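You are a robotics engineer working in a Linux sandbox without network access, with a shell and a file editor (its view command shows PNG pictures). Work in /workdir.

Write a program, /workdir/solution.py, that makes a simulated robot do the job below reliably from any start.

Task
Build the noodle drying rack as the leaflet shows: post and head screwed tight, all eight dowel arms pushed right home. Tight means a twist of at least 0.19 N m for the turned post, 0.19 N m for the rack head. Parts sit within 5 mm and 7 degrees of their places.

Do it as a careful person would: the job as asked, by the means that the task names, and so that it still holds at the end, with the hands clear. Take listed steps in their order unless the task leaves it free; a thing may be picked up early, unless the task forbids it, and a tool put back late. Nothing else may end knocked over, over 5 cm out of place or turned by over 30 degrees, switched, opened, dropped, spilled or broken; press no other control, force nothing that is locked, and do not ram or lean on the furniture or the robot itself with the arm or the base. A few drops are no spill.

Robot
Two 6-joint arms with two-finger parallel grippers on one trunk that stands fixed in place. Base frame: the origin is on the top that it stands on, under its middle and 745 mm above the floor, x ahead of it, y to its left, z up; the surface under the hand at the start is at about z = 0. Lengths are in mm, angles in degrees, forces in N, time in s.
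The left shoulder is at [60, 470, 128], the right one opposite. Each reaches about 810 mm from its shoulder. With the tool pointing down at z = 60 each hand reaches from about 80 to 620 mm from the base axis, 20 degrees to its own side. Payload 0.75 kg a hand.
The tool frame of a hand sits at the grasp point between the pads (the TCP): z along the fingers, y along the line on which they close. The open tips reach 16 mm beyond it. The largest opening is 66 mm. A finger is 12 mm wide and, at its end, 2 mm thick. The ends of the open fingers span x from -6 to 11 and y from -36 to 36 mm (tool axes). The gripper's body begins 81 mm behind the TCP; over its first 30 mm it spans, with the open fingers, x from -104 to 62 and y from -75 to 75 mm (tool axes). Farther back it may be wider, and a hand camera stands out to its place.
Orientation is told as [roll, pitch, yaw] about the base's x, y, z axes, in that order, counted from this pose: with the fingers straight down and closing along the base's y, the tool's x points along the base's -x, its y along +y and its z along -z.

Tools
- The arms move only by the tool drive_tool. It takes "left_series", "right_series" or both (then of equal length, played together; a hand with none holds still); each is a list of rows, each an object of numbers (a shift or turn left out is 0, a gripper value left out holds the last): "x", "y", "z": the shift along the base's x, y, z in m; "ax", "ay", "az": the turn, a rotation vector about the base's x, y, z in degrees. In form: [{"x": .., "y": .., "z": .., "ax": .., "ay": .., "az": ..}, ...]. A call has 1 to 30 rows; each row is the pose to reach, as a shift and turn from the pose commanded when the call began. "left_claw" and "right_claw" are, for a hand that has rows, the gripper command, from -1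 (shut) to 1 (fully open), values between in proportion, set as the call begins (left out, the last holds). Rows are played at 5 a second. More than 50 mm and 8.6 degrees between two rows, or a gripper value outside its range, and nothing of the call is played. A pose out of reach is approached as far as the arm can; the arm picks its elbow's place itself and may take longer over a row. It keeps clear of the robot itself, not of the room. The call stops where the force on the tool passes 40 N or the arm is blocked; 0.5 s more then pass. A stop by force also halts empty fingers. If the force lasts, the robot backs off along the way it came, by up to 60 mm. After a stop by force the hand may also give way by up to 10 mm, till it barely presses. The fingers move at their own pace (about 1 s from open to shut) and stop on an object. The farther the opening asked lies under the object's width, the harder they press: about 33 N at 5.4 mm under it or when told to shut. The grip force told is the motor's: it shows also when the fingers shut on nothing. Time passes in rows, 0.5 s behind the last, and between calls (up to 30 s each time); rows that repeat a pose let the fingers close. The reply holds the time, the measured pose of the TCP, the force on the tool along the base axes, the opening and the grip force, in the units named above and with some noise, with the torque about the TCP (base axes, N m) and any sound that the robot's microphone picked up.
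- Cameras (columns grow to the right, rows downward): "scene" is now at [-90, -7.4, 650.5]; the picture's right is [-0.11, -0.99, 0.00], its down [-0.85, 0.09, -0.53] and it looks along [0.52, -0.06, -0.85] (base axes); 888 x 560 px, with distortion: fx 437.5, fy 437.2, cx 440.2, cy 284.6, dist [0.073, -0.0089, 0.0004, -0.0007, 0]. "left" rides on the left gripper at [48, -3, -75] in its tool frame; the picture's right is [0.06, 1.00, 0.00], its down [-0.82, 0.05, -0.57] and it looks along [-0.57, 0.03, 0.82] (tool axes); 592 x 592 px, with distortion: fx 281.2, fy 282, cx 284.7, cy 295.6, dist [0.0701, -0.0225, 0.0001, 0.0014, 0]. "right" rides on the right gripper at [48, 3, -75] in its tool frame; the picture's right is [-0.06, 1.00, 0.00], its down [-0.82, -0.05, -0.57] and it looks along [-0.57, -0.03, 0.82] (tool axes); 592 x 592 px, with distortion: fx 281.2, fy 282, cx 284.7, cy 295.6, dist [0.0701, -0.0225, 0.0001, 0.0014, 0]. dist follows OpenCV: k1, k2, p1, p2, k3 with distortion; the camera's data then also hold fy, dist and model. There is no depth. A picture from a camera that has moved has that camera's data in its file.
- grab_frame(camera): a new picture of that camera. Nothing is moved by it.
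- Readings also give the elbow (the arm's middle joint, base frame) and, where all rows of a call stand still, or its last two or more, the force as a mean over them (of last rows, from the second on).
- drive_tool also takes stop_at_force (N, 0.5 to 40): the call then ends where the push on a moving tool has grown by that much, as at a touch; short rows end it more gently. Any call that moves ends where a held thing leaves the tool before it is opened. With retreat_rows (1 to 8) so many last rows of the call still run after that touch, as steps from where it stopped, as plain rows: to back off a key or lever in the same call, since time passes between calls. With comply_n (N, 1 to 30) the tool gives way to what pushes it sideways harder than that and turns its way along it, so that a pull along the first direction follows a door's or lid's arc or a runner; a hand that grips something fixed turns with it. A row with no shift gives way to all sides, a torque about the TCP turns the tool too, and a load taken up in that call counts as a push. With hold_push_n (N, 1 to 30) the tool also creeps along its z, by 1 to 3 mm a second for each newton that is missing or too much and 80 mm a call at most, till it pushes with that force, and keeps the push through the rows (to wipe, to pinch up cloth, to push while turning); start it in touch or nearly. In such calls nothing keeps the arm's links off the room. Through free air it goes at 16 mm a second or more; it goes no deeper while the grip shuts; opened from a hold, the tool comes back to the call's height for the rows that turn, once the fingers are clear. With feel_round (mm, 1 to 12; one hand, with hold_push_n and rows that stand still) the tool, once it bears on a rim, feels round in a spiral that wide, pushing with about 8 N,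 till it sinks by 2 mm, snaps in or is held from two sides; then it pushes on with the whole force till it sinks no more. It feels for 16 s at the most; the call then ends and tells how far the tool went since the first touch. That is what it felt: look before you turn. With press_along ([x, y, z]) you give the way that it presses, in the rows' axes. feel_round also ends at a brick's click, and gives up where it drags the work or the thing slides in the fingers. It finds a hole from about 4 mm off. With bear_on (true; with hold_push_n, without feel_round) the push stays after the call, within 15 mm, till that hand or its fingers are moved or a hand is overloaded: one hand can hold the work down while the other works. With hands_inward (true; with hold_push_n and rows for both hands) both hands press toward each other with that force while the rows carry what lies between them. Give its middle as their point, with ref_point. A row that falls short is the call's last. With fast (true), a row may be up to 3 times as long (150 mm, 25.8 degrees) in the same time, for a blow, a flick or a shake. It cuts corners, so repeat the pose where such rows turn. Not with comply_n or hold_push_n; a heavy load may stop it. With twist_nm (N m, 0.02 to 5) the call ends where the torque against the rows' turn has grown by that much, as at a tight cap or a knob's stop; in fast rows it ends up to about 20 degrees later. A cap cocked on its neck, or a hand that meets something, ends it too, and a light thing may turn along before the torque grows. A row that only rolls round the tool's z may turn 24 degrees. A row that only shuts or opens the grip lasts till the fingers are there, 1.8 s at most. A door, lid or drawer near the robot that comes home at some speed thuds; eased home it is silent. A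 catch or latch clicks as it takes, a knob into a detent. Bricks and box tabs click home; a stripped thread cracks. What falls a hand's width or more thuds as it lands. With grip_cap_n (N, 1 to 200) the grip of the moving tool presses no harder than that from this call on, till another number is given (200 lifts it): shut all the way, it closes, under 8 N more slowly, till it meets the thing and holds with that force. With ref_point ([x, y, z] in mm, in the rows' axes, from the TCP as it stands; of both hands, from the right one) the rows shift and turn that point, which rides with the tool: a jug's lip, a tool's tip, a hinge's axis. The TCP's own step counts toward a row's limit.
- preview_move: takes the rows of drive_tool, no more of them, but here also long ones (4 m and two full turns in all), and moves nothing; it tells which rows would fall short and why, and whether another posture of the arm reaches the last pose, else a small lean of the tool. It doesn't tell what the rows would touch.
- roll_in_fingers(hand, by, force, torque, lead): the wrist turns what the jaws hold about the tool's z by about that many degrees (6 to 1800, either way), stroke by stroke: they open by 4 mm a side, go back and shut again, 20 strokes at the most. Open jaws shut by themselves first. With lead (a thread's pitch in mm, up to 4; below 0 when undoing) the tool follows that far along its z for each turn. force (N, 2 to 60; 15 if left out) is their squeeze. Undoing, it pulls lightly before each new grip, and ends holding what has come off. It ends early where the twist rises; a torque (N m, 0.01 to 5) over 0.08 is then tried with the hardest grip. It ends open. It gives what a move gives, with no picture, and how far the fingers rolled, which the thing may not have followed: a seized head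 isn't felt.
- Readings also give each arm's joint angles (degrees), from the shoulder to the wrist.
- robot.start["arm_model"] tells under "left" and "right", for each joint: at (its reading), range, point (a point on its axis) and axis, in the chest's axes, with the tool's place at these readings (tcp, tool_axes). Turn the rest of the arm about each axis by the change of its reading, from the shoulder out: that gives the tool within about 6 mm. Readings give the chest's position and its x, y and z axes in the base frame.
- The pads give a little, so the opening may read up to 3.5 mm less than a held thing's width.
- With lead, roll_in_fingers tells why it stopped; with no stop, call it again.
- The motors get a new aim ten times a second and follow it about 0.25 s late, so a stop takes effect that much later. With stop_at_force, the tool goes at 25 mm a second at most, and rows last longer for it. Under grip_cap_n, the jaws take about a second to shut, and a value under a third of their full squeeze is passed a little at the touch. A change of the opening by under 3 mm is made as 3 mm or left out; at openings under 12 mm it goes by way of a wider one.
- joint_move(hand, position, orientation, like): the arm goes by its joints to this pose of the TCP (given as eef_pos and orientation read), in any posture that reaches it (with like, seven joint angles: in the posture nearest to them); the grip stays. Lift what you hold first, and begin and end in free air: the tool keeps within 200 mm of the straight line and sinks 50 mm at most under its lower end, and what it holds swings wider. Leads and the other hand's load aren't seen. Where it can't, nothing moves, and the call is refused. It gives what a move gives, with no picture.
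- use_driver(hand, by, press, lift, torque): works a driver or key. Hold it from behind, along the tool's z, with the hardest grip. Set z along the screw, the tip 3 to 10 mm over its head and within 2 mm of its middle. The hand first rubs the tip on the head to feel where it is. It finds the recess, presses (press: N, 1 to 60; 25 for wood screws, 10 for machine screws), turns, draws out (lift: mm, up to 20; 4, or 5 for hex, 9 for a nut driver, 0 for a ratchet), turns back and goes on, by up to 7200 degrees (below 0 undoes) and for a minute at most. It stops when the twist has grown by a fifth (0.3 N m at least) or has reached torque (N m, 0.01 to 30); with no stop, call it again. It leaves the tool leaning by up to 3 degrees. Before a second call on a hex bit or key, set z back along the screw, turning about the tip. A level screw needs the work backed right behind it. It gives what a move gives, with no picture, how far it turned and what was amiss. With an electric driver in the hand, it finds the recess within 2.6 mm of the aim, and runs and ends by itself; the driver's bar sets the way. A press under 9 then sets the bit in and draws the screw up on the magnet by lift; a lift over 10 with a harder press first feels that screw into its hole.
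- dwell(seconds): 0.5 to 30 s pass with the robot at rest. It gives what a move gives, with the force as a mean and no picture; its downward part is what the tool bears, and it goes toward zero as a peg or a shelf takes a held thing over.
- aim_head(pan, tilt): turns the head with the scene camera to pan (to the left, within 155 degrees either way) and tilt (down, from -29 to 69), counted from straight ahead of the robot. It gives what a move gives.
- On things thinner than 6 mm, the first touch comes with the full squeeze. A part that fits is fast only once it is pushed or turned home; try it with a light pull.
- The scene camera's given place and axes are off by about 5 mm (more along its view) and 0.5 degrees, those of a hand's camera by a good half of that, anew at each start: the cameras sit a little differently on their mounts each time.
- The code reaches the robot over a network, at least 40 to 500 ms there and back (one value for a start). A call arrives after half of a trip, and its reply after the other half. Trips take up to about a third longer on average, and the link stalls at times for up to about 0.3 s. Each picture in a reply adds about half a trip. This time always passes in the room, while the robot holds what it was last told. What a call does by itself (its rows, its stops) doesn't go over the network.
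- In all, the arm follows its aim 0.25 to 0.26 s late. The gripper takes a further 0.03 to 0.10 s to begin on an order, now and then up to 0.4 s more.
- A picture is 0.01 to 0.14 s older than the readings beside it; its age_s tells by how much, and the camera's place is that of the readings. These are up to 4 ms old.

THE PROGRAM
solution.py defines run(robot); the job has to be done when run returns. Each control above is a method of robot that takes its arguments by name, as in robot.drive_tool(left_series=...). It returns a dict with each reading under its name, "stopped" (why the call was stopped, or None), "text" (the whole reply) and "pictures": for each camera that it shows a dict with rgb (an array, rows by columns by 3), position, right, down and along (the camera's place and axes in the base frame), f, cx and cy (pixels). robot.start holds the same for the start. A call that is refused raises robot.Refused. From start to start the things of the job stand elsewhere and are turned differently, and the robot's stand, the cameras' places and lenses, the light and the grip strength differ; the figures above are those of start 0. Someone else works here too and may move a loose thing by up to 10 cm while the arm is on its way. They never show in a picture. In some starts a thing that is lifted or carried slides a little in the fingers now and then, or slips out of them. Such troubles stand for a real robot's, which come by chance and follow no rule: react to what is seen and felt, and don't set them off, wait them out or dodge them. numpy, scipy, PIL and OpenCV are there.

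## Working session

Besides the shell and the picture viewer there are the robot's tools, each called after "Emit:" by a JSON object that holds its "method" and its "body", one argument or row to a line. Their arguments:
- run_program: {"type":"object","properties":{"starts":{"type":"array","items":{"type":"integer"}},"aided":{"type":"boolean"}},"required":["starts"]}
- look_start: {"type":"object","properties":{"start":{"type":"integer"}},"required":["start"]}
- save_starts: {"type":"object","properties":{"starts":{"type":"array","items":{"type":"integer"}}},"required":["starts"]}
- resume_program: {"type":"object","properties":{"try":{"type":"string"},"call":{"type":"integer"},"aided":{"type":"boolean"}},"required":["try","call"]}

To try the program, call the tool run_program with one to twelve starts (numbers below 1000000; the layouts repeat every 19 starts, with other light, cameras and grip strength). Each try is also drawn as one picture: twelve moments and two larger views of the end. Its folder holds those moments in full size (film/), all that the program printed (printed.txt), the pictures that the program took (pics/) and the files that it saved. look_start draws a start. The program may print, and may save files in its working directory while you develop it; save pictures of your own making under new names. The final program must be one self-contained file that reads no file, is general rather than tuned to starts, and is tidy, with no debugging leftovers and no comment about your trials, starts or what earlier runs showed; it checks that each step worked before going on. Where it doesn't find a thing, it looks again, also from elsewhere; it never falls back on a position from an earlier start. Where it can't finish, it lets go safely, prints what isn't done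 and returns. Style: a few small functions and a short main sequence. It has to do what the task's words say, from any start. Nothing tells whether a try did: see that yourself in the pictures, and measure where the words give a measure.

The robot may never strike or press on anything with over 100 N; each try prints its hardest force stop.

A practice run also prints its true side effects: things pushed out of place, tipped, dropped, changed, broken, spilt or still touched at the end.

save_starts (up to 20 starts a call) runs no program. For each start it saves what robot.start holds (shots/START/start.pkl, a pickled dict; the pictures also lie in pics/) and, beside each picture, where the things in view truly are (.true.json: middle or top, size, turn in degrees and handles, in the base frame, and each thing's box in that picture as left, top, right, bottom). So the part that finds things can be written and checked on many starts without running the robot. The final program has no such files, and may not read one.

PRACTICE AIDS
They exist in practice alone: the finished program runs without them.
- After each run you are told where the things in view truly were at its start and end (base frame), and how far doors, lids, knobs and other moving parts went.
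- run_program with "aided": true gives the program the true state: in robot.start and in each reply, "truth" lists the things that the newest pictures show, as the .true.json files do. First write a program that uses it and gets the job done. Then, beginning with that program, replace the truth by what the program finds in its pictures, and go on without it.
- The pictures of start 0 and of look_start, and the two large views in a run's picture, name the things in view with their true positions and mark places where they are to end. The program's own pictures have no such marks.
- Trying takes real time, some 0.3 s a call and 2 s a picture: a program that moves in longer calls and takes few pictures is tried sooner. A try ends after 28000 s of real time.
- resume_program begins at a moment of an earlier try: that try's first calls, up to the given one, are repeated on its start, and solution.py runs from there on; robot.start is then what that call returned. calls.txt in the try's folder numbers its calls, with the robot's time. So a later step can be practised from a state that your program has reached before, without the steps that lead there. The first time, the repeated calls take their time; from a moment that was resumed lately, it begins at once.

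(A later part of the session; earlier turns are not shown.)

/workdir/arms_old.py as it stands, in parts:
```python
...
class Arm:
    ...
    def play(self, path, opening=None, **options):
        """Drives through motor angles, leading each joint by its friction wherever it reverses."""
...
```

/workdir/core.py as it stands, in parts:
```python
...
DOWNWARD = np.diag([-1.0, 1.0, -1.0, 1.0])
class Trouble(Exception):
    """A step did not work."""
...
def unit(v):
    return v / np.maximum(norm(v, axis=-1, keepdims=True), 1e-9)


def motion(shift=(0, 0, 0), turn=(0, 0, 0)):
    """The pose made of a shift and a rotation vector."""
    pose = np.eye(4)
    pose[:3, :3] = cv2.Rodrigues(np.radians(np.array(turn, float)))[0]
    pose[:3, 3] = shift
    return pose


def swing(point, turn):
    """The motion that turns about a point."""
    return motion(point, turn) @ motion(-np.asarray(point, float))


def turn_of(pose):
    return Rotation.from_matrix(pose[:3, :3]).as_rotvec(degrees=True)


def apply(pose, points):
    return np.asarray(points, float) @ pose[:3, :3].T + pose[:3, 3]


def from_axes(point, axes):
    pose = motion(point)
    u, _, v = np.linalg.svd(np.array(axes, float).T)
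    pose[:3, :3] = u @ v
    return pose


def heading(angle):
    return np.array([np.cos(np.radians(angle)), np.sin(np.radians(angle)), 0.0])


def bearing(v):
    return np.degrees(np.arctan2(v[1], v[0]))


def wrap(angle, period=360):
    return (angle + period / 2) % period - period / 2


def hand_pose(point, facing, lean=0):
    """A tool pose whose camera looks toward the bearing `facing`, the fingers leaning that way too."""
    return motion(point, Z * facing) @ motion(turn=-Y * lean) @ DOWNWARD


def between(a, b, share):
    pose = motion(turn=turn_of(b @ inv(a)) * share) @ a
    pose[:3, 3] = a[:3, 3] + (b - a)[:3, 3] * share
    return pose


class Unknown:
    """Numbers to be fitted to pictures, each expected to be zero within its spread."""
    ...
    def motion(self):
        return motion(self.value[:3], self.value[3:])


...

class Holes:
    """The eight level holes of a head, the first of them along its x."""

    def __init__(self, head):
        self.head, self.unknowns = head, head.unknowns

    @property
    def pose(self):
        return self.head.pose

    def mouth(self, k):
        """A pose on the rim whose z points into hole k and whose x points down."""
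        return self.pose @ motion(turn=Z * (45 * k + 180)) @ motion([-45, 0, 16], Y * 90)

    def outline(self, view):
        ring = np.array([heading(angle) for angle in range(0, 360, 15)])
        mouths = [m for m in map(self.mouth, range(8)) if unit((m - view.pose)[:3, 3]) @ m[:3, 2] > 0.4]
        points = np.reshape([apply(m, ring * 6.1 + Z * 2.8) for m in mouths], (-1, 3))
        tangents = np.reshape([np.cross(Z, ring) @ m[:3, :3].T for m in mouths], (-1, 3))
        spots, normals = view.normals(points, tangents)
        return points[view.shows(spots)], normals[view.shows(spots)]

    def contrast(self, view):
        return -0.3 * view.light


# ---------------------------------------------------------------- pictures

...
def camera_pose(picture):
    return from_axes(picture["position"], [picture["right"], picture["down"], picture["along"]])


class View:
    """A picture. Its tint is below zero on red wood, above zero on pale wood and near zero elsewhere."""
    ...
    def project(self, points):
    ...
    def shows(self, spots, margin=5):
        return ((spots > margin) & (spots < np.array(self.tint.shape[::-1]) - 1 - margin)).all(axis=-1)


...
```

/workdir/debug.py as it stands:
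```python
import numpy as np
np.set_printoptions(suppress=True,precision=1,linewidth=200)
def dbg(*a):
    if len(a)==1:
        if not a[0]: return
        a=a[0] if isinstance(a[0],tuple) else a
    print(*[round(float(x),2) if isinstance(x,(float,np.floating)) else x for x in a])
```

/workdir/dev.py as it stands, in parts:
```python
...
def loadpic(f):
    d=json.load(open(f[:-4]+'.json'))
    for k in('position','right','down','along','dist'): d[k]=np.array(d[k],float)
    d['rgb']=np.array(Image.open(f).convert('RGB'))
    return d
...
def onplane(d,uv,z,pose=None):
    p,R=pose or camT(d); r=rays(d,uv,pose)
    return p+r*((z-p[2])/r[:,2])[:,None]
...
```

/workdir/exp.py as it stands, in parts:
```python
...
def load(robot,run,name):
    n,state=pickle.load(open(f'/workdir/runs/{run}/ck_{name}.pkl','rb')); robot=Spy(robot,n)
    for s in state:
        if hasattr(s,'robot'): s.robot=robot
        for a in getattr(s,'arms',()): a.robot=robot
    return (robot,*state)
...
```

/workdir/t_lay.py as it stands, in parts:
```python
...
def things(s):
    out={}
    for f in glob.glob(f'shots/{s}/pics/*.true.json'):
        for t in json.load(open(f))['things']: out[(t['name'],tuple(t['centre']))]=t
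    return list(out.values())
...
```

View /workdir/start0/pics/000_scene.png

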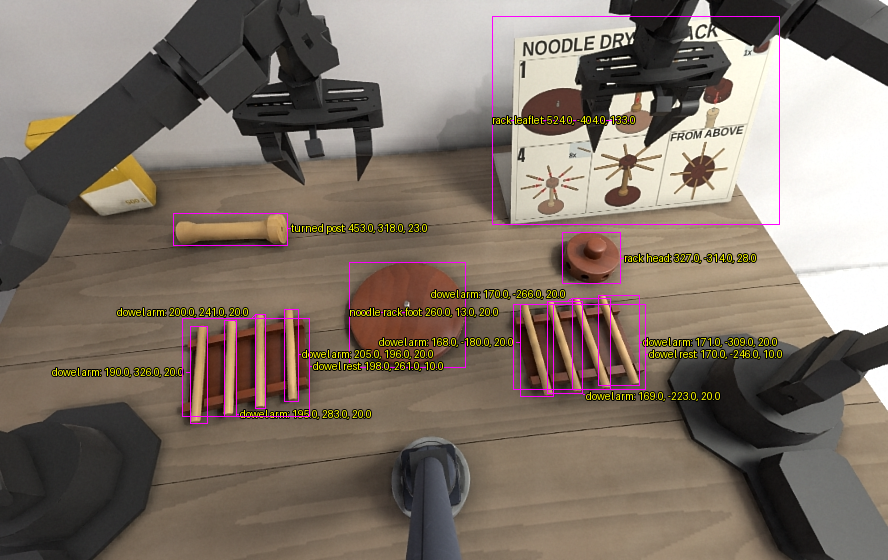

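```bash
cd /workdir && cat t_lay.py mont.py dev.py t_dow.py; ls shots/0 shots/0/pics; cat shots/0/pics/*scene.true.json | head -c 3000; ls v | head -50
```

```text
import json,glob,numpy as np,cv2,pickle
from mont import mont
ims=[]
def things(s):
    out={}
    for f in glob.glob(f'shots/{s}/pics/*.true.json'):
        for t in json.load(open(f))['things']: out[(t['name'],tuple(t['centre']))]=t
    return list(out.values())
def rect(t):
    a=np.radians(t['yaw']); u=np.array([np.cos(a),np.sin(a)]); v=np.array([-u[1],u[0]]); c=np.array(t['centre'][:2]); l,w=t['size'][:2]
    if t['name']=='turned post': l,w=189,40
    return np.array([c+u*l/2*i+v*w/2*j for i,j in((1,1),(1,-1),(-1,-1),(-1,1))])
if __name__=='__main__':
  for s in range(19):
    im=np.full((260,400,3),255,np.uint8); P=lambda p:(int(200-p[1]*.3),int(235-p[0]*.3))
    T=things(s); rests=[rect(t) for t in T if t['name']=='dowel rest' or t['name']=='dowel arm']
    for t in T:
        if t['name'] in('noodle rack foot','rack head'): cv2.circle(im,P(t['centre']),int(t['size'][0]*.15),(180,0,0),1)
        else: cv2.polylines(im,[np.array([P(p) for p in rect(t)])],True,(0,0,0),1)
    best=None
    for x in range(200,330,5):
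        for y in range(-150,150,3):
            cl=min(-cv2.pointPolygonTest(r.astype(np.float32),(x,y),True) for r in rests)-95
            if cl<8: continue
            c=max(np.hypot(x-60,y-470)-514,np.hypot(x-60,y+470)-485)
            if best is None or c<best[0]: best=(round(c),x,y,round(cl))
    cv2.circle(im,P(best[1:3]),28,(0,160,0),1)
    for y in(470,-470): cv2.circle(im,P((60,y)),5,(0,0,255),-1)
    cv2.putText(im,str(s)+' '+str(best),(3,255),0,.45,(0,0,0)); ims.append(im)
    st=pickle.load(open(f'shots/{s}/start.pkl','rb')); print(s,best,st['left_orientation'],st['right_orientation'],st['arm_model']['left']['point'][0],st['arm_model']['right']['point'][0],st['chest position'])
  mont(ims,'v/a.png',4)
import sys
from PIL import Image, ImageDraw
def mont(files,out,cols=3,scale=1.0,crop=None):
    ims=[]
    for f in files:
        im=Image.open(f).convert('RGB') if isinstance(f,str) else Image.fromarray(f)
        if crop: im=im.crop(crop)
        if scale!=1: im=im.resize((int(im.width*scale),int(im.height*scale)),Image.LANCZOS)
        if isinstance(f,str): ImageDraw.Draw(im).text((3,3),f.split('/')[-1],fill=(0,255,0))
        ims.append(im)
    w=max(i.width for i in ims);h=max(i.height for i in ims)
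    cols=min(cols,len(ims))
    m=Image.new('RGB',(w*cols,h*((len(ims)+cols-1)//cols)))
    for k,i in enumerate(ims): m.paste(i,((k%cols)*w,(k//cols)*h))
    m.save(out)
if __name__=='__main__':
    import argparse
    p=argparse.ArgumentParser();p.add_argument('files',nargs='+');p.add_argument('-c',type=int,default=3);p.add_argument('-s',type=float,default=1);p.add_argument('-o',default='/workdir/v/a.png');p.add_argument('--crop',default=None)
    a=p.parse_args()
    mont(a.files,a.o,a.c,a.s,tuple(map(int,a.crop.split(','))) if a.crop else None)
import numpy as np, json, cv2, pickle, glob, os
from PIL import Image
from scipy.spatial.transform import Rotation as Rot
def loadpic(f):
    d=json.load(open(f[:-4]+'.json'))
    for k in('position','right','down','along','dist'): d[k]=np.array(d[k],float)
    d['rgb']=np.array(Image.open(f).convert('RGB'))
    return d
def camT(d):
    R=np.c_[d['right'],d['down'],d['along']]
    u,_,v=np.linalg.svd(R); return np.array(d['position'],float),u@v
def proj(d,P,pose=None):
    p,R=pose or camT(d)
    c=(np.atleast_2d(P)-p)@R
    x=c[:,0]/c[:,2];y=c[:,1]/c[:,2];r2=x*x+y*y
    k1,k2,p1,p2,k3=d['dist']
    g=1+k1*r2+k2*r2*r2+k3*r2**3
    return np.c_[(x*g+2*p1*x*y+p2*(r2+2*x*x))*d['f']+d['cx'],(y*g+p1*(r2+2*y*y)+2*p2*x*y)*d['fy']+d['cy']]
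def rays(d,uv,pose=None):
    p,R=pose or camT(d)
    K=np.array([[d['f'],0,d['cx']],[0,d['fy'],d['cy']],[0,0,1]])
    n=cv2.undistortPointsIter(np.array(uv,float).reshape(-1,1,2),K,d['dist'],None,None,(3,30,1e-8)).reshape(-1,2)
    return np.c_[n,np.ones(len(n))]@R.T
def onplane(d,uv,z,pose=None):
    p,R=pose or camT(d); r=rays(d,uv,pose)
    return p+r*((z-p[2])/r[:,2])[:,None]
def circle(c,r,n=90):
    t=np.linspace(0,2*np.pi,n); return np.array(c)+r*np.c_[np.cos(t),np.sin(t),0*t]
import os; os.environ['OMP_NUM_THREADS']='1'
from exp import *
from dev import loadpic
from PIL import Image, ImageDraw
class Dummy: start=None; Refused=None
def draw(v,parts,box,S):
    im=Image.fromarray(v.rgb.astype(np.uint8)).crop(box).resize((int((box[2]-box[0])*S),int((box[3]-box[1])*S)),Image.BICUBIC); d=ImageDraw.Draw(im)
    for p in parts:
        pts,n,g=measure(v,p,3); sp=v.project(pts)
        for s,nn,gg in zip(sp,n,g):
            q=(s+.5-box[:2])*S; d.ellipse([q[0]-1,q[1]-1,q[0]+1,q[1]+1],fill=(0,255,0) if abs(gg)<1.2 else (255,0,255))
            if gg==gg: r=q+nn*gg*S; d.line([*q,*r],fill=(0,255,255))
    return im
if __name__=='__main__':
    robot,L,R,sm,parts,hL,hR,GL,GR=load(Dummy(),'016_start0','front')
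    P='runs/016_start0/pics/'
    vs=View(loadpic(P+'287_scene.png'),sm)
    head=Part(HEAD,motion([218.2,-5.1,202],Z*71),[5,5,.3,.2,.2,4]); H=Holes(head)
    fit([vs],[head,H],reaches=(5,3,2,2)); print(head.pose[:3,3],head.offset.value)
    M=Image.new('RGB',(1900,1200)); x=0
    for name,a,n,h,k in(('L',L,'283_left',hL,0),('L',L,'286_left',hL,0),('R',R,'259_right',hR,4),('R',R,'266_right',hR,4)):
        v=View(loadpic(P+n+'.png'),a.mount,a); d=Part(DOWEL,v.tool@h,[2,2,5,2,3,.01])
        def rep(t): 
            m=inv(H.mouth(k)); print(name,t,'tip',apply(m,d.at(150)),'ax',(m[:3,:3]@d.axis*57.3)[:2],d.offset.value,v.play.value,'%.2f'%support(v,d),'%.2f'%support(v,H),'%.2f'%support(v,head),'ends',d.at(0)[2].round(1),d.at(150)[2].round(1))
        fit([v],[d],reaches=(20,14,8,5,3,2)); rep('hand'); h2=inv(v.tool)@d.pose
        fit([v,vs],[head,H],[v.play],reaches=(6,4,3,2,2)); d=Part(DOWEL,v.tool@h2,[1]*6); rep('play'); print(head.offset.value)
        M.paste(draw(v,[d,H,head],(210,90,365,480),3),(x,0)); x+=470
    M.save('v/a.png')
shots/0:
pics
start.pkl

shots/0/pics:
000_left.json
000_left.png
000_left.true.json
000_right.json
000_right.png
000_right.true.json
000_scene.json
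000_scene.png
000_scene.true.json
{"time_s": 0.0, "things": [{"name": "noodle rack foot", "centre": [260.0, 13.0, 20.0], "size": [190.0, 190.0, 40.0], "yaw": 165.0, "tilt": 0, "foot_top_z": [0.0, 40.0], "box": [349, 262, 465, 367]}, {"name": "dowel arm", "centre": [190.0, 326.0, 20.0], "size": [150.0, 12.0, 12.0], "yaw": 6.0, "tilt": 10, "foot_top_z": [13.0, 27.0], "box": [190, 326, 207, 423]}, {"name": "dowel arm", "centre": [195.0, 283.0, 20.0], "size": [150.0, 12.0, 12.0], "yaw": 6.0, "tilt": 10, "foot_top_z": [13.0, 27.0], "box": [224, 320, 236, 416]}, {"name": "dowel arm", "centre": [200.0, 241.0, 20.0], "size": [150.0, 12.0, 12.0], "yaw": 6.0, "tilt": 10, "foot_top_z": [13.0, 27.0], "box": [255, 314, 265, 408]}, {"name": "dowel arm", "centre": [205.0, 196.0, 20.0], "size": [150.0, 12.0, 12.0], "yaw": 6.0, "tilt": 10, "foot_top_z": [13.0, 27.0], "box": [284, 309, 298, 401]}, {"name": "dowel arm", "centre": [168.0, -180.0, 20.0], "size": [150.0, 12.0, 12.0], "yaw": 1.0, "tilt": 10, "foot_top_z": [13.0, 27.0], "box": [520, 304, 553, 396]}, {"name": "dowel arm", "centre": [169.0, -223.0, 20.0], "size": [150.0, 12.0, 12.0], "yaw": 1.0, "tilt": 10, "foot_top_z": [13.0, 27.0], "box": [547, 301, 582, 393]}, {"name": "dowel arm", "centre": [170.0, -266.0, 20.0], "size": [150.0, 12.0, 12.0], "yaw": 1.0, "tilt": 10, "foot_top_z": [13.0, 27.0], "box": [572, 298, 610, 389]}, {"name": "dowel arm", "centre": [171.0, -309.0, 20.0], "size": [150.0, 12.0, 12.0], "yaw": 1.0, "tilt": 10, "foot_top_z": [13.0, 27.0], "box": [598, 295, 639, 385]}, {"name": "turned post", "centre": [453.0, 318.0, 23.0], "size": [52.0, 52.0, 189.0], "yaw": 85.0, "tilt": 92, "foot_top_z": [-7.0, 53.0], "box": [173, 213, 287, 245]}, {"name": "rack head", "centre": [327.0, -314.0, 28.0], "size": [90.0, 90.0,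 55.0], "yaw": -118.0, "tilt": 0, "foot_top_z": [0.0, 55.0], "box": [562, 232, 620, 283]}, {"name": "rack leaflet", "centre": [524.0, -404.0, 133.0], "size": [420.0, 193.0, 265.0], "yaw": -90.0, "tilt": 0, "foot_top_z": [0.0, 265.0], "box": [492, 16, 779, 224]}, {"name": "dowel rest", "centre": [170.0, -246.0, 10.0], "size": [170.0, 112.0, 20.0], "yaw": -89.0, "tilt": 0, "foot_top_z": [0.0, 20.0], "box": [513, 304, 645, 389]}, {"name": "dowel rest", "centre": [198.0, 261.0, 10.0], "size": [170.0, 112.0, 20.0], "yaw": -84.0, "tilt": 0, "foot_top_z": [0.0, 20.0], "box": [182, 318, 309, 416]}]}a.png
b.png
m0.png
m12.png
m18.png
m6.png
```

Emit:
{"method": "resume_program", "body": {
  "try": "012_start0",
  "call": 85,
  "aided": true
}}

```text
start 0: the program ran to its end; ended at 197 s after 5 calls; force stops 0; side effects: none; picture: runs/024_start0/film.png
truly, at the start (base frame, mm): noodle rack foot middle [260.0, 13.0, 20.0], turned 165.0 degrees; dowel arm middle [190.0, 326.0, 20.0], turned 6.0 degrees; dowel arm middle [195.0, 283.0, 20.0], turned 6.0 degrees; dowel arm middle [200.0, 241.0, 20.0], turned 6.0 degrees; dowel arm middle [205.0, 196.0, 20.0], turned 6.0 degrees; dowel arm middle [168.0, -180.0, 20.0], turned 1.0 degrees; dowel arm middle [169.0, -223.0, 20.0], turned 1.0 degrees; dowel arm middle [170.0, -266.0, 20.0], turned 1.0 degrees; dowel arm middle [171.0, -309.0, 20.0], turned 1.0 degrees; turned post middle [453.0, 318.0, 23.0], turned 85.0 degrees; rack head middle [327.0, -314.0, 28.0], turned -118.0 degrees; rack leaflet middle [524.0, -404.0, 133.0], turned -90.0 degrees; dowel rest middle [170.0, -246.0, 10.0], turned -89.0 degrees; dowel rest middle [198.0, 261.0, 10.0], turned -84.0 degrees
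truly, at the end (base frame, mm): noodle rack foot middle [222.0, -8.0, 20.0], turned 165.0 degrees; dowel arm middle [190.0, 326.0, 20.0], turned 6.0 degrees; dowel arm middle [195.0, 283.0, 20.0], turned 6.0 degrees; dowel arm middle [200.0, 241.0, 20.0], turned 6.0 degrees; dowel arm middle [205.0, 196.0, 20.0], turned 6.0 degrees; dowel arm middle [168.0, -180.0, 20.0], turned 1.0 degrees; dowel arm middle [169.0, -223.0, 20.0], turned 1.0 degrees; dowel arm middle [170.0, -266.0, 20.0], turned 1.0 degrees; dowel arm middle [171.0, -309.0, 20.0], turned 1.0 degrees; turned post middle [222.0, -8.0, 126.0], turned 161.0 degrees; rack head middle [327.0, -314.0, 28.0], turned -118.0 degrees; dowel rest middle [170.0, -246.0, 10.0], turned -89.0 degrees; dowel rest middle [198.0, 261.0, 10.0], turned -84.0 degrees; rack leaflet middle [524.0, -404.0, 133.0], turned -90.0 degrees
     T noodle rack foot [222.0, -8.0, 20.0] yaw 165.0 tilt 0 [0.0, 40.0]
     T turned post [222.0, -8.0, 126.0] yaw 161.0 tilt 0 [31.0, 220.0]
     T rack head [327.0, -314.0, 28.0] yaw -118.0 tilt 0 [0.0, 55.0]
     T noodle rack foot [222.0, -8.0, 20.0] yaw 165.0 tilt 0 [0.0, 40.0]
     T turned post [222.0, -8.0, 126.0] yaw 161.0 tilt 0 [31.0, 220.0]
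     T rack head [327.0, -314.0, 28.0] yaw -118.0 tilt 0 [0.0, 55.0]
     T noodle rack foot [222.0, -8.0, 20.0] yaw 165.0 tilt 0 [0.0, 40.0]
     T turned post [222.0, -8.0, 126.0] yaw 161.0 tilt 0 [31.0, 220.0]
     T rack head [327.0, -314.0, 28.0] yaw -118.0 tilt 0 [0.0, 55.0]
     T noodle rack foot [222.0, -8.0, 20.0] yaw 165.0 tilt 0 [0.0, 40.0]
     T turned post [222.0, -8.0, 126.0] yaw 161.0 tilt 0 [31.0, 220.0]
     T rack head [327.0, -314.0, 28.0] yaw -118.0 tilt 0 [0.0, 55.0]
{'at': [53.22, 25.44, 0.0, 47.9, 0.04, 107.56, 52.92], 'range': [[-175.0, 175.0], [-104.0, 70.0], [0.0, 0.0], [2.0, 178.0], [-175.0, 175.0], [-105.0, 126.0], [-175.0, 175.0]], 'point': [[60.0, 470.0, -48.0], [60.0, 470.0, 0.0], [60.0, 470.0, 0.0], [169.4, 323.7, 245.4], [284.1, 170.2, 302.7], [341.5, 93.5, 331.3], [340.4, 94.8, 226.6]], 'axis': [[0.0, 0.0, -1.0], [0.8009, 0.5987, 0.0], [0.0, 0.0, 0.0], [0.8009, 0.5987, 0.0], [-0.5736, 0.7673, -0.2866], [0.8011, 0.5986, -0.0007], [0.0101, -0.0122, 0.9999]], 'slides': [False, False, False, False, False, False, False], 'tcp': [339.5, 95.9, 131.6], 'tool_axes': [[-0.9999, 0.0047, 0.0093], [0.0048, 0.9999, 0.0122], [-0.0093, 0.0122, -0.9999]]}
```

```bash
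cd /workdir && export OMP_NUM_THREADS=1 && python3 t_lay.py > /tmp/lay.txt; head -3 /tmp/lay.txt; python3 - <<'E'
from dev import *
from t_lay import things
np.set_printoptions(suppress=True,precision=0)
d=loadpic('start0/pics/000_scene.png')
print('base disc',onplane(d,[[392,478],[470,478],[431,436]],5))
print('pole',onplane(d,[[412,470],[447,470]],40))
print('right base',onplane(d,[[670,380],[705,335],[698,432],[770,470]],5), onplane(d,[[705,370],[760,410]],60))
for s in range(19):
    T=things(s); st=pickle.load(open(f'shots/{s}/start.pkl','rb'))
    print(s,np.array(st['left_eef_pos']),np.array(st['right_eef_pos']),[(t['name'][:8],[int(x) for x in t['centre']],[int(x) for x in t['size']],int(t['yaw'])) for t in T if not any(k in t['name'] for k in('dowel','foot','post','head'))])
E
```

```text
0 (-9, 200, -15, 50) [0.7, 0.5, -0.3] [-0.4, 0.6, 0.1] [60.0, 470.0, -48.0] [60.0, -470.0, -48.0] [0.1, -0.1, 128.1]
1 (14, 200, 9, 9) [0.8, 0.4, -0.4] [-0.6, 0.5, 0.2] [60.0, 470.0, -48.0] [60.0, -470.0, -48.0] [-0.0, 0.0, 128.0]
2 (-9, 200, -15, 98) [0.8, 0.6, -0.3] [-0.5, 0.5, 0.2] [60.0, 470.0, -48.0] [60.0, -470.0, -48.0] [-0.1, 0.0, 127.9]
base disc [[  9.  47.   5.]
 [ -3. -57.   5.]
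 [ 56. -10.   5.]]
pole [[ 10.  18.  40.]
 [  5. -26.  40.]]
right base [[ 102. -375.    5.]
 [ 168. -457.    5.]
 [  26. -383.    5.]
 [ -28. -454.    5.]] [[  95. -396.   60.]
 [  37. -441.   60.]]
0 [340.  96. 260.] [ 343. -288.  265.] [('rack lea', [524, -404, 133], [420, 193, 265], -90)]
1 [275.  88. 276.] [ 355. -220.  241.] [('rack lea', [587, -374, 133], [420, 193, 265], -88)]
2 [343.  80. 215.] [ 301. -185.  253.] [('rack lea', [586, -410, 133], [420, 193, 265], -90)]
3 [350.  42. 215.] [ 294. -197.  290.] [('rack lea', [490, -400, 133], [420, 193, 265], -88)]
4 [288.   9. 215.] [ 299. -335.  286.] [('rack lea', [596, -436, 133], [420, 193, 265], -89)]
5 [396. 469. 204.] [ 355. -420.  326.] [('fine sem', [515, 520, 85], [100, 60, 170], -80), ('rack lea', [491, -391, 133], [420, 193, 265], -90)]
6 [346.  63. 216.] [ 278. -219.  305.] [('rack lea', [536, -397, 133], [420, 193, 265], -90)]
7 [340.  94. 216.] [ 284. -211.  293.] [('rack lea', [597, -395, 133], [420, 193, 265], -89)]
8 [321. 146. 255.] [ 332. -120.  216.] [('rack lea', [639, -366, 133], [420, 193, 265], -88)]
9 [397. 469. 270.] [ 348. -362.  275.] [('fine sem', [615, 420, 85], [100, 60, 170], -80), ('rack lea', [591, -514, 133], [420, 193, 265], -88)]
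10 [350.  40. 215.] [ 400. -285.  217.] [('rack lea', [481, -423, 133], [420, 193, 265], -91)]
11 [346.  61. 216.] [ 356. -314.  241.] [('rack lea', [587, -414, 133], [420, 193, 265], -89)]
12 [341.  87. 216.] [ 314. -276.  291.] [('rack lea', [481, -376, 133], [420, 193, 265], -89)]
13 [346.  68. 216.] [ 279. -217.  308.] []
14 [288.  11. 215.] [ 322. -268.  277.] [('rack lea', [486, -410, 133], [420, 193, 265], -90)]
15 [358. 215. 217.] [ 332. -118.  217.] [('rack lea', [644, -349, 133], [420, 193, 265], -90)]
16 [338.  98. 216.] [ 302. -183.  281.] [('rack lea', [636, -265, 133], [420, 193, 265], -89)]
17 [346.  68. 215.] [ 320. -269.  276.] [('rack lea', [486, -385, 133], [420, 193, 265], -91)]
18 [346.  70. 216.] [ 324. -265.  286.] [('rack lea', [588, -407, 133], [420, 193, 265], -90)]
```

View /workdir/v/a.png

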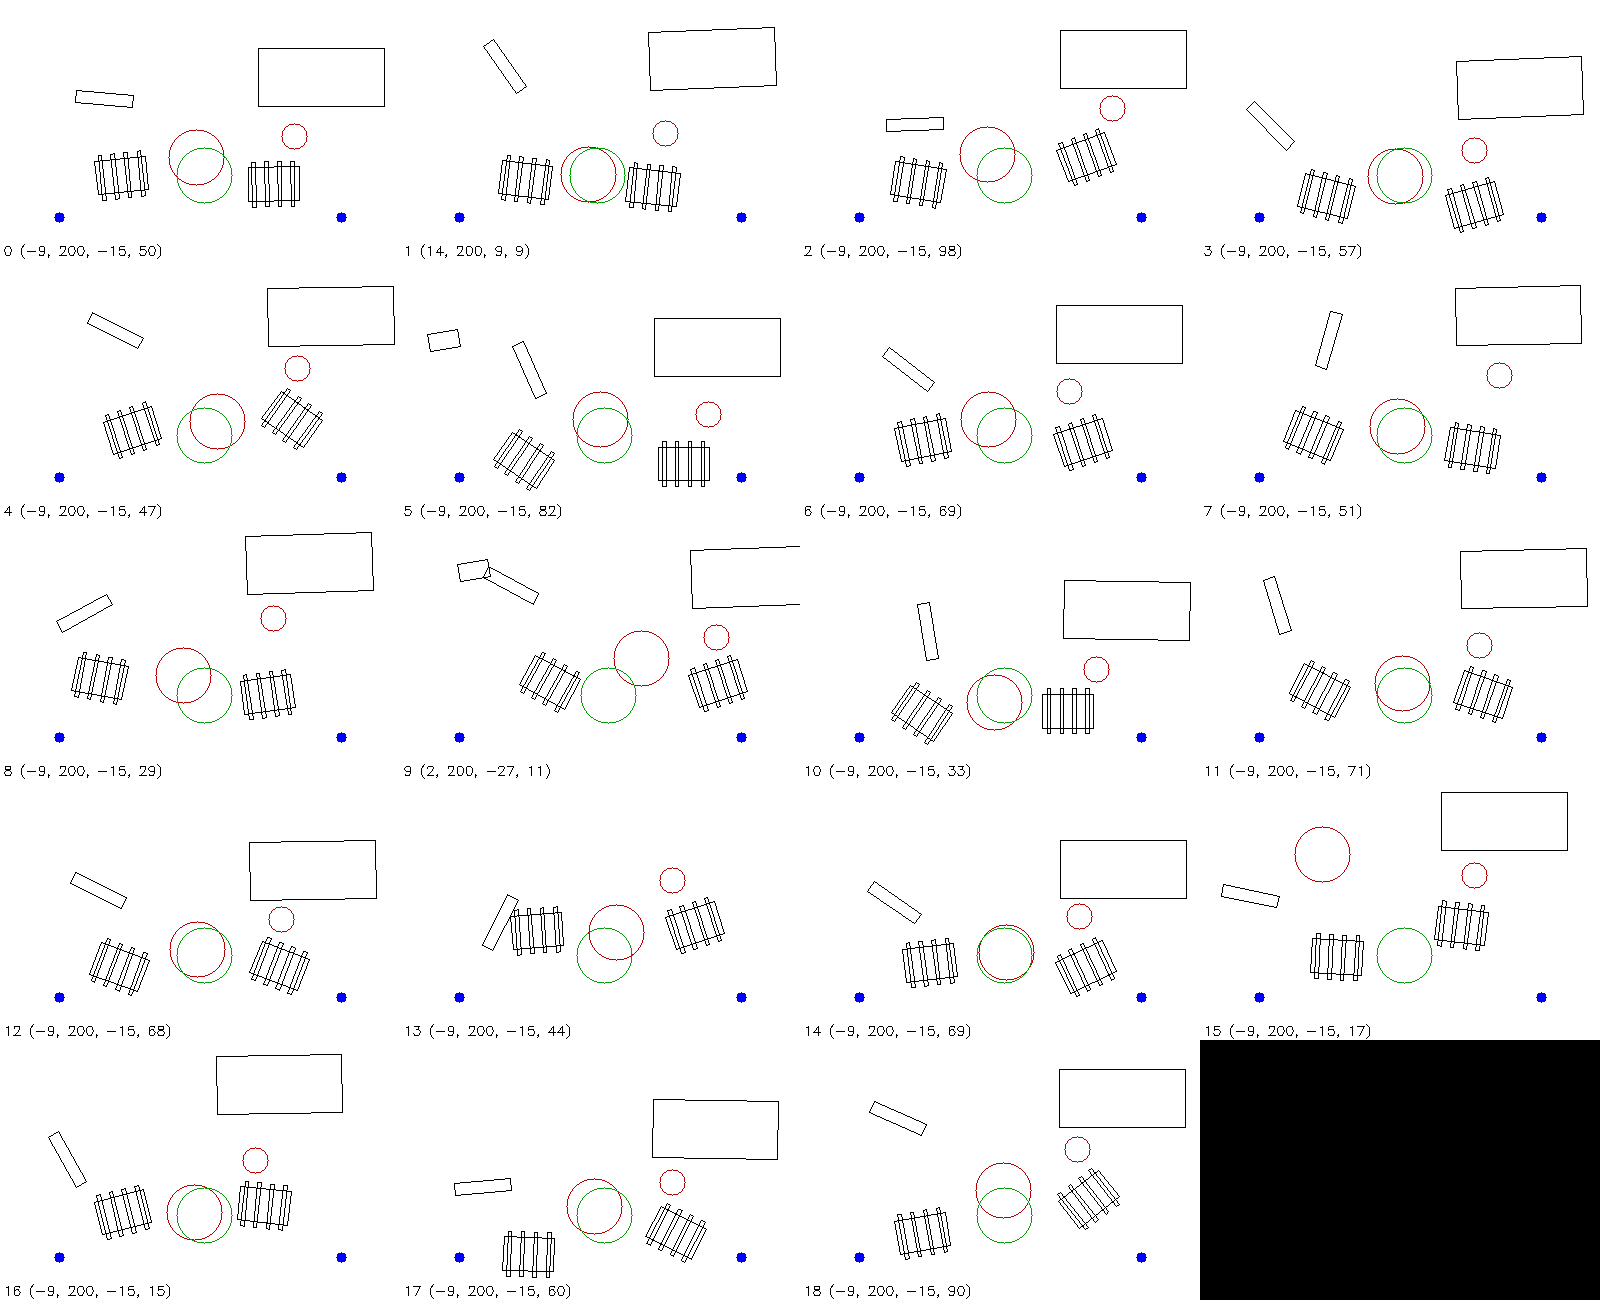

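```bash
cd /workdir && mkdir -p old && cp core.py arms.py exp.py old/ && python3 - <<'E'
import re
s=open('core.py').read()
s=s.replace('''def between(a, b, share):''','''def raised(pose, height):
    return motion(Z * height) @ pose


def between(a, b, share):''')
a=s.index('class Holes:'); b=s.index('# ---------------------------------------------------------------- pictures')
s=s[:a]+'''class Mounted(Part):
    """A part whose pose is counted from that of the part that carries it."""

    def __init__(self, shape, carrier, pose, spread):
        super().__init__(shape, pose, spread)
        self.carrier = carrier
        self.unknowns += carrier.unknowns

    @property
    def pose(self):
        return self.carrier.pose @ self.rough @ self.offset.motion()


class Held(Part):
    """The part in the fingers of a hand whose camera took the view. It may have slid or swung there."""

    def __init__(self, view):
        super().__init__(view.arm.load.shape, view.arm.held, [4, 1, 3, 1.5, 4, 1.5])
        self.view = view
        self.unknowns.append(view.play)

    @property
    def pose(self):
        return self.view.tool @ self.offset.motion() @ self.rough


def mouth(k):
    """The mouth of a head's hole k in the head's own axes: z points out of the hole and x down."""
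    return motion(turn=Z * 45 * k) @ motion([45, 0, 16], Y * 90)


class Holes:
    """Some of a head's eight level holes."""

    def __init__(self, head, numbers):
        self.head, self.numbers, self.unknowns = head, numbers, head.unknowns

    @property
    def pose(self):
        return self.head.pose

    def outline(self, view):
        ring = np.array([heading(angle) for angle in range(0, 360, 15)])
        mouths = [self.pose @ mouth(k) for k in self.numbers]
        mouths = [m for m in mouths if unit((view.pose - m)[:3, 3]) @ m[:3, 2] > 0.4]
        points = np.reshape([apply(m, ring * 6.1 - Z * 2.8) for m in mouths], (-1, 3))
        tangents = np.reshape([np.cross(ring, Z) @ m[:3, :3].T for m in mouths], (-1, 3))
        spots, normals = view.normals(points, tangents)
        return points[view.shows(spots)], normals[view.shows(spots)]

    def contrast(self, view):
        return -0.3 * view.light


'''+s[b:]
open('core.py','w').write(s)
E
cat > arms.py <<'E'
from core import *
# ---------------------------------------------------------------- arms

JOINTS = [0, 1, 3, 4, 5, 6]
OPEN = 66.0
WRIST = 200.0
FRICTION = np.array([0.1, 0.55, 0.18, 0.05, 0.1, 0.1])
STIFFNESS = np.array([1.3, 5.5, 4.0, 1.05, 1.6, 0.17])
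BODY = np.array([[x, y, z] for x in (-104, 0, 62) for y in (-75, 75) for z in (-81, -111)] + [[0, 0, -WRIST]])


class Arm:
    """One arm. Its true pose is its reading plus joint offsets that are fitted to its camera's pictures.

    The joints are soft: `lag` is how far they come to rest from their command in free air,
    and `sense` tells the way each of them moved last. `load` is the part that it carries, as it
    lay before, and `held` is that part's pose in the tool's axes.
    """

    def __init__(self, robot, name):
        self.robot, self.name = robot, name
        self.side = 1 if name == "left" else -1
        model, chest = robot.start["arm_model"][name], np.array(robot.start["chest position"])
        self.zero = np.array(model["at"])[JOINTS]
        self.limits = (np.array(model["range"])[JOINTS] + [3, -3]).T
        self.pivots = np.array(model["point"])[JOINTS] + chest
        self.axes = unit(np.array(model["axis"])[JOINTS])
        self.zero_pose = from_axes(model["tcp"] + chest, model["tool_axes"])
        self.camera = inv(self.zero_pose) @ camera_pose(robot.start["pictures"][name])
        self.offsets = Unknown([2.5, 0.7, 0.7, 2.5, 2.5, 2.5])
        self.mount = Unknown([2.5, 2.5, 2.5, 0.4, 0.4, 0.4])
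        self.sense, self.lag = np.zeros(6), np.zeros(6)
        self.load, self.held, self.way_out, self.parked = None, None, [], False
        self.read(robot.start)
        self.command = self.joints

    def read(self, reply):
        told = motion(reply[self.name + "_eef_pos"])
        told[:3, :3] = Rotation.from_euler("xyz", reply[self.name + "_orientation"], degrees=True).as_matrix()
        self.joints = self.solve(told @ DOWNWARD, np.array(reply[self.name + "_joint angles"])[JOINTS])[0]
        self.width = reply[self.name + "_width"]
        self.twist = told[:3, 2] @ reply[self.name + "_torque"]

    def links(self, joints):
        poses = [np.eye(4)]
        for pivot, axis, angle in zip(self.pivots, self.axes, joints - self.zero):
            poses.append(poses[-1] @ swing(pivot, axis * angle))
        return np.array(poses[1:])

    def forward(self, joints):
        return self.links(joints)[-1] @ self.zero_pose

    @property
    def pose(self):
        return self.forward(self.joints + self.offsets.value)

    def toward(self, point):
        """The level way from the shoulder to a point."""
        return (point - self.pivots[0]) * [1, 1, 0]

    def slopes(self, joints):
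        """The tool's pose, and how it shifts and turns per radian of each joint."""
        links = self.links(joints)
        pose = links[-1] @ self.zero_pose
        axes = np.einsum("nij,nj->ni", links[:, :3, :3], self.axes)
        pivots = np.einsum("nij,nj->ni", links[:, :3, :3], self.pivots) + links[:, :3, 3]
        return pose, np.c_[np.cross(axes, pose[:3, 3] - pivots), WRIST * axes]

    def solve(self, goal, joints, limits=(-360, 360)):
        """The joint angles for a pose, found from nearby ones, and by how much they miss it."""
        for _ in range(40):
            pose, slopes = self.slopes(joints)
            miss = np.r_[(goal - pose)[:3, 3], WRIST * np.radians(turn_of(goal @ inv(pose)))]
            if norm(miss) < 0.03:
                break
            step = np.degrees(np.linalg.solve(slopes @ slopes.T + 100 * np.eye(6), slopes @ miss))
            joints = np.clip(joints + step * min(1, 25 / np.abs(step).max()), *limits)
        return joints, norm(miss)

    def motors(self, goal, near):
        """The motor angles for a true pose and their miss. The last joint may stop a little short."""
        slack = np.array([[-1], [1]]) * np.eye(6)[5] * 10
        joints, miss = self.solve(goal, near + self.offsets.value, self.limits + slack + self.offsets.value)
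        return np.clip(joints - self.offsets.value, *self.limits), miss

    def posture(self, goal):
        """The motor angles for a true pose, with the elbow up and the wrist unflipped; None if out of reach."""
        waist = -bearing(self.toward(apply(goal, -Z * WRIST))) * self.side
        roll = wrap(bearing(-goal[:3, 0]) - bearing(self.toward(goal[:3, 3]))) * self.side
        for forearm in (0, 80, -80):
            joints, miss = self.motors(goal, np.array([waist, 10, 90, forearm, 70, wrap(roll)]))
            if miss < 1 and joints[4] > 15:
                return joints
        return None

    def ease(self, goal):
        """How well a pose suits the arm: its room to the joints' ends, the arm's own base and the robot's mast."""
        joints = self.posture(goal)
        if joints is None:
            return -100
        body = apply(goal, BODY)
        return min(25, np.abs(joints - self.limits).min(), joints[4] - 20,
                   norm(self.toward(body), axis=1).min() / 2 - 45, norm(body[:, :2], axis=1).min() / 2 - 25)

    def within_reach(self, goal):
        """The pose itself or, if it is too far, the same leaned outward."""
        across = heading(bearing(self.toward(goal[:3, 3])) - 90)
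        for lean in range(0, 46, 5):
            pose = swing(goal[:3, 3], across * lean) @ goal
            if self.posture(pose) is not None:
                return pose
        raise Trouble(f"the {self.name} hand cannot reach {goal[:3, 3].round()}")

    def line(self, goal, step=20, count=None):
        """The motor angles along a straight line to a true pose."""
        now, path = self.pose, [self.joints]
        count = count or int(max(norm((goal - now)[:3, 3]) / step, norm(turn_of(goal @ inv(now))) / 6) + 1)
        for i in range(count):
            path.append(self.motors(between(now, goal, (i + 1) / count), path[-1])[0])
        return np.array(path[1:])

    def bend(self, force):
        """How far the joints must be aimed beyond a thing to push it with this force."""
        return self.slopes(self.joints)[1][:, :3] @ force / 1000 / STIFFNESS

    def commands(self, path):
        """The angles to command, in short steps, so that the motors follow a path in spite of lag and friction."""
        commands = [self.command]
        for last, joints in zip([self.joints, *path], path):
            self.sense = np.clip(self.sense + (joints - last) / 0.15, -1, 1)
            end = joints + self.lag + FRICTION * self.sense
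            while True:
                rest = end - commands[-1]
                rate = np.radians(rest) @ self.slopes(commands[-1])[1]
                steps = np.ceil(max(norm(rate[:3]) / 30, norm(rate[3:]) / 22, np.abs(rest).max() / 7, 1))
                commands.append(commands[-1] + rest / steps)
                if steps == 1:
                    break
        return commands[1:]

    def rows(self, commands, opening=None):
        """This arm's arguments of drive_tool."""
        start, self.command, self.parked = self.forward(self.command), commands[-1], False
        steps = [np.r_[(pose - start)[:3, 3] / 1000, turn_of(pose @ inv(start))] for pose in map(self.forward, commands)]
        rows = {self.name + "_series": [dict(zip(("x", "y", "z", "ax", "ay", "az"), s.tolist())) for s in steps]}
        if opening is not None:
            rows[self.name + "_claw"] = 2 * opening / OPEN - 1
        return rows

    def call(self, control, **arguments):
        """Uses one of the robot's controls, and tells why it stopped early, if it did."""
        reply = getattr(self.robot, control)(**arguments)
        for arm in (self, self.other):
            arm.read(reply)
            if reply["stopped"] and arm.name + "_series" in arguments:
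                arm.command = arm.joints + arm.lag
        for arm in (self, self.other):
            if arm.load and arm.width < 4:
                lost, arm.load = arm.load, None
                raise Trouble(f"the {lost.shape.name} slipped out of the {arm.name} hand")
        return reply["stopped"]

    def learn_lag(self):
        self.lag = self.command - self.joints - FRICTION * self.sense

    def confirm(self):
        """Makes the robot's commanded pose the very one that is kept here."""
        pose = self.forward(self.command)
        angles = Rotation.from_matrix((pose @ DOWNWARD)[:3, :3]).as_euler("xyz", degrees=True)
        self.call("joint_move", hand=self.name, position=pose[:3, 3].tolist(), orientation=angles.tolist(),
                  like=np.insert(self.joints, 2, 0).tolist())
        self.learn_lag()

    def roll(self, by, step, **options):
        """Turns the last joint alone, clockwise as seen from behind the hand."""
        axis = self.forward(self.command)[:3, 2]
        turns = np.linspace(0, by, int(np.ceil(abs(by) / step)) + 1)[1:, None] * axis
        self.command = self.command + np.eye(6)[5] * by * np.sign(self.axes[5] @ self.zero_pose[:3, 2])
        options[self.name + "_series"] = [dict(zip(("ax", "ay", "az"), turn.tolist())) for turn in turns]
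        return self.call("drive_tool", **options)

    def grip(self, opening):
        drive({self: [self.command]}, opening)

    def press(self, goal, force=(0, 0, 0)):
        """Aims at a true pose in touch with something, and beyond it so as to push with a force."""
        drive({self: self.commands(self.line(goal, 4) + self.bend(force))})

    def move(self, goal, step=20):
        """Moves straight through free air."""
        drive({self: self.commands(self.line(goal, step))})
        self.learn_lag()

    def settle(self, goal, within=2.0, point=(0, 0, 0)):
        """Moves to a true pose and corrects until the tool's `point` is that near to its place."""
        for i in range(7):
            miss = norm(apply(goal, point) - apply(self.pose, point))
            if miss < within and norm((goal - self.pose)[:3, 2]) < 0.008 * within + 0.01:
                break
            self.move(goal if miss > 5 else between(self.pose, goal, 0.8))
        dbg(i > 3 and ('  settle', self.name, i, apply(self.pose, point) - apply(goal, point)))
        if norm(apply(goal, point) - apply(self.pose, point)) > within + 5:
            raise Trouble(f"the {self.name} hand does not get to its place")

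    def travel(self, goal, opening=None):
        """Moves joint by joint through free air."""
        drive({self: self.commands([self.posture(self.within_reach(goal))])}, opening)
        self.confirm()

    def enter(self, goal, opening=None):
        """Travels to a pose from which a tight place is entered, and by which it will be left."""
        self.travel(goal, opening)
        self.way_out = [self.within_reach(goal)]

    def leave(self):
        while self.way_out:
            self.move(self.way_out.pop())

    def let_go(self, opening):
        self.load = None
        self.grip(opening)

    def park(self):
        if not self.parked:
            self.leave()
            self.travel(hand_pose([270, self.side * 560, 330], -self.side * 60))
            self.parked = True

    def look(self):
        return View(self.robot.grab_frame(camera=self.name)["pictures"][self.name], self.mount, self)


def drive(commands, opening=None):
    """Plays the joint commands of one arm, or of both together."""
    count = max(map(len, commands.values()))
    for chunk in np.array_split(np.arange(count), count // 30 + 1):
        arguments = {}
        for arm, series in commands.items():
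            arguments.update(arm.rows([series[min(i, len(series) - 1)] for i in chunk], opening))
        stopped = arm.call("drive_tool", **arguments)
        if stopped:
            raise Trouble(f"a move was stopped: {stopped}")


def aim(view, parts):
    """Turns a hand camera's view so that the parts fall roughly where its picture shows them."""
    drawn = np.zeros(view.tint.shape, np.float32)
    for part in parts:
        points = part.outline(view)[0]
        if len(points) > 10:
            cv2.fillConvexPoly(drawn, cv2.convexHull(view.project(points).astype(np.int32)), part.shape.tint)
    seen = cv2.copyMakeBorder(np.clip(view.tint, -0.15, 0.15), *[50] * 4, cv2.BORDER_CONSTANT)
    right, down = np.array(cv2.minMaxLoc(cv2.matchTemplate(seen, drawn, cv2.TM_CCORR))[3]) - 50
    turn = view.arm.camera[:3, :3] @ np.degrees([down, -right, 0]) / (1.25 * view.focal[0])
    view.play.value += np.r_[swing(view.arm.camera[:3, 3], turn)[:3, 3], turn]
E
OMP_NUM_THREADS=1 python3 - <<'E'
import sys; sys.path.insert(0,'/workdir')
from arms import *
import pickle,time
class Rb: start=pickle.load(open('/workdir/shots/0/start.pkl','rb'))
for n in('left','right'):
    a=Arm(Rb,n); print(n,a.axes.round(2),a.joints,a.limits)
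    for f in(0,60,-60,150,-150):
        g=hand_pose([300,a.side*300,100],f)
        best=None
        for r in(0,120,-120):
            j,m=a.solve(g,np.array([-a.side*bearing(a.toward(g[:3,3])),10,90,0,70,r]))
            if m<1 and abs(j[5])<180: best=j
        print(f,bearing(a.toward(g[:3,3])),best,a.posture(g))
    for r in(470,480,490,500): print(r,a.posture(hand_pose([60,a.side*(470-r),254],-a.side*90)))
E
```

```text
left [[ 0.   0.  -1. ]
 [ 0.8  0.6  0. ]
 [ 0.8  0.6  0. ]
 [-0.6  0.8 -0.3]
 [ 0.8  0.6 -0. ]
 [ 0.  -0.   1. ]] [ 53.2  25.4  48.    0.  107.5  52.9] [[-172. -101.    5. -172. -102. -172.]
 [ 172.   67.  175.  172.  123.  172.]]
0 -35.306574588204015 [ 35.3  -6.5 122.8   0.   63.7  35.2] [ 35.3  -6.5 122.8   0.   63.7  35.2]
60 -35.306574588204015 [ 35.3  -6.5 122.9   0.   63.6  95.2] [ 35.3  -6.5 122.9   0.   63.6  95.2]
-60 -35.306574588204015 [ 35.3  -6.5 122.8  -0.   63.7 -24.7] [ 35.3  -6.5 122.8  -0.   63.7 -24.7]
150 -35.306574588204015 [  35.3   -6.5  122.9   -0.    63.6 -174.7] [  35.3   -6.5  122.9   -0.    63.6 -172. ]
-150 -35.306574588204015 [  35.3   -6.5  122.8   -0.1   63.6 -114.7] [  35.3   -6.5  122.8   -0.1   63.6 -114.7]
470 [ 90.   24.9  49.8  -0.  105.3  -0. ]
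480 [ 90.   28.   44.8  -0.  107.2  -0. ]
490 [ 90.   31.5  38.8  -0.  109.7  -0. ]
500 [ 90.   35.8  31.2  -0.  113.   -0. ]
right [[ 0.   0.   1. ]
 [-0.5  0.8  0. ]
 [-0.5  0.8  0. ]
 [ 0.8  0.5  0.1]
 [-0.5  0.8  0. ]
 [-0.  -0.  -1. ]] [32.7 -3.6 87.1  0.  97.2 32.6] [[-172. -101.    5. -172. -102. -172.]
 [ 172.   67.  175.  172.  123.  172.]]
0 35.3383731726068 [ 35.3  -6.5 122.8   0.   63.7  35.3] [ 35.3  -6.5 122.8   0.   63.7  35.3]
60 35.3383731726068 [ 35.3  -6.5 122.8  -0.   63.7 -24.7] [ 35.3  -6.5 122.8  -0.   63.7 -24.7]
-60 35.3383731726068 [ 35.3  -6.5 122.9   0.1  63.7  95.3] [ 35.3  -6.5 122.9   0.1  63.7  95.3]
150 35.3383731726068 [  35.4   -6.5  122.8   -0.    63.6 -114.7] [  35.4   -6.5  122.8   -0.    63.6 -114.7]
-150 35.3383731726068 [  35.4   -6.5  122.9    0.    63.6 -174.7] [  35.4   -6.5  122.9    0.    63.6 -172. ]
470 [ 90.   25.   49.8   0.  105.3  -0. ]
480 [ 90.   28.1  44.7   0.  107.3  -0. ]
490 [ 90.   31.6  38.7   0.  109.8  -0. ]
500 [ 90.   35.9  31.    0.  113.1  -0. ]
```

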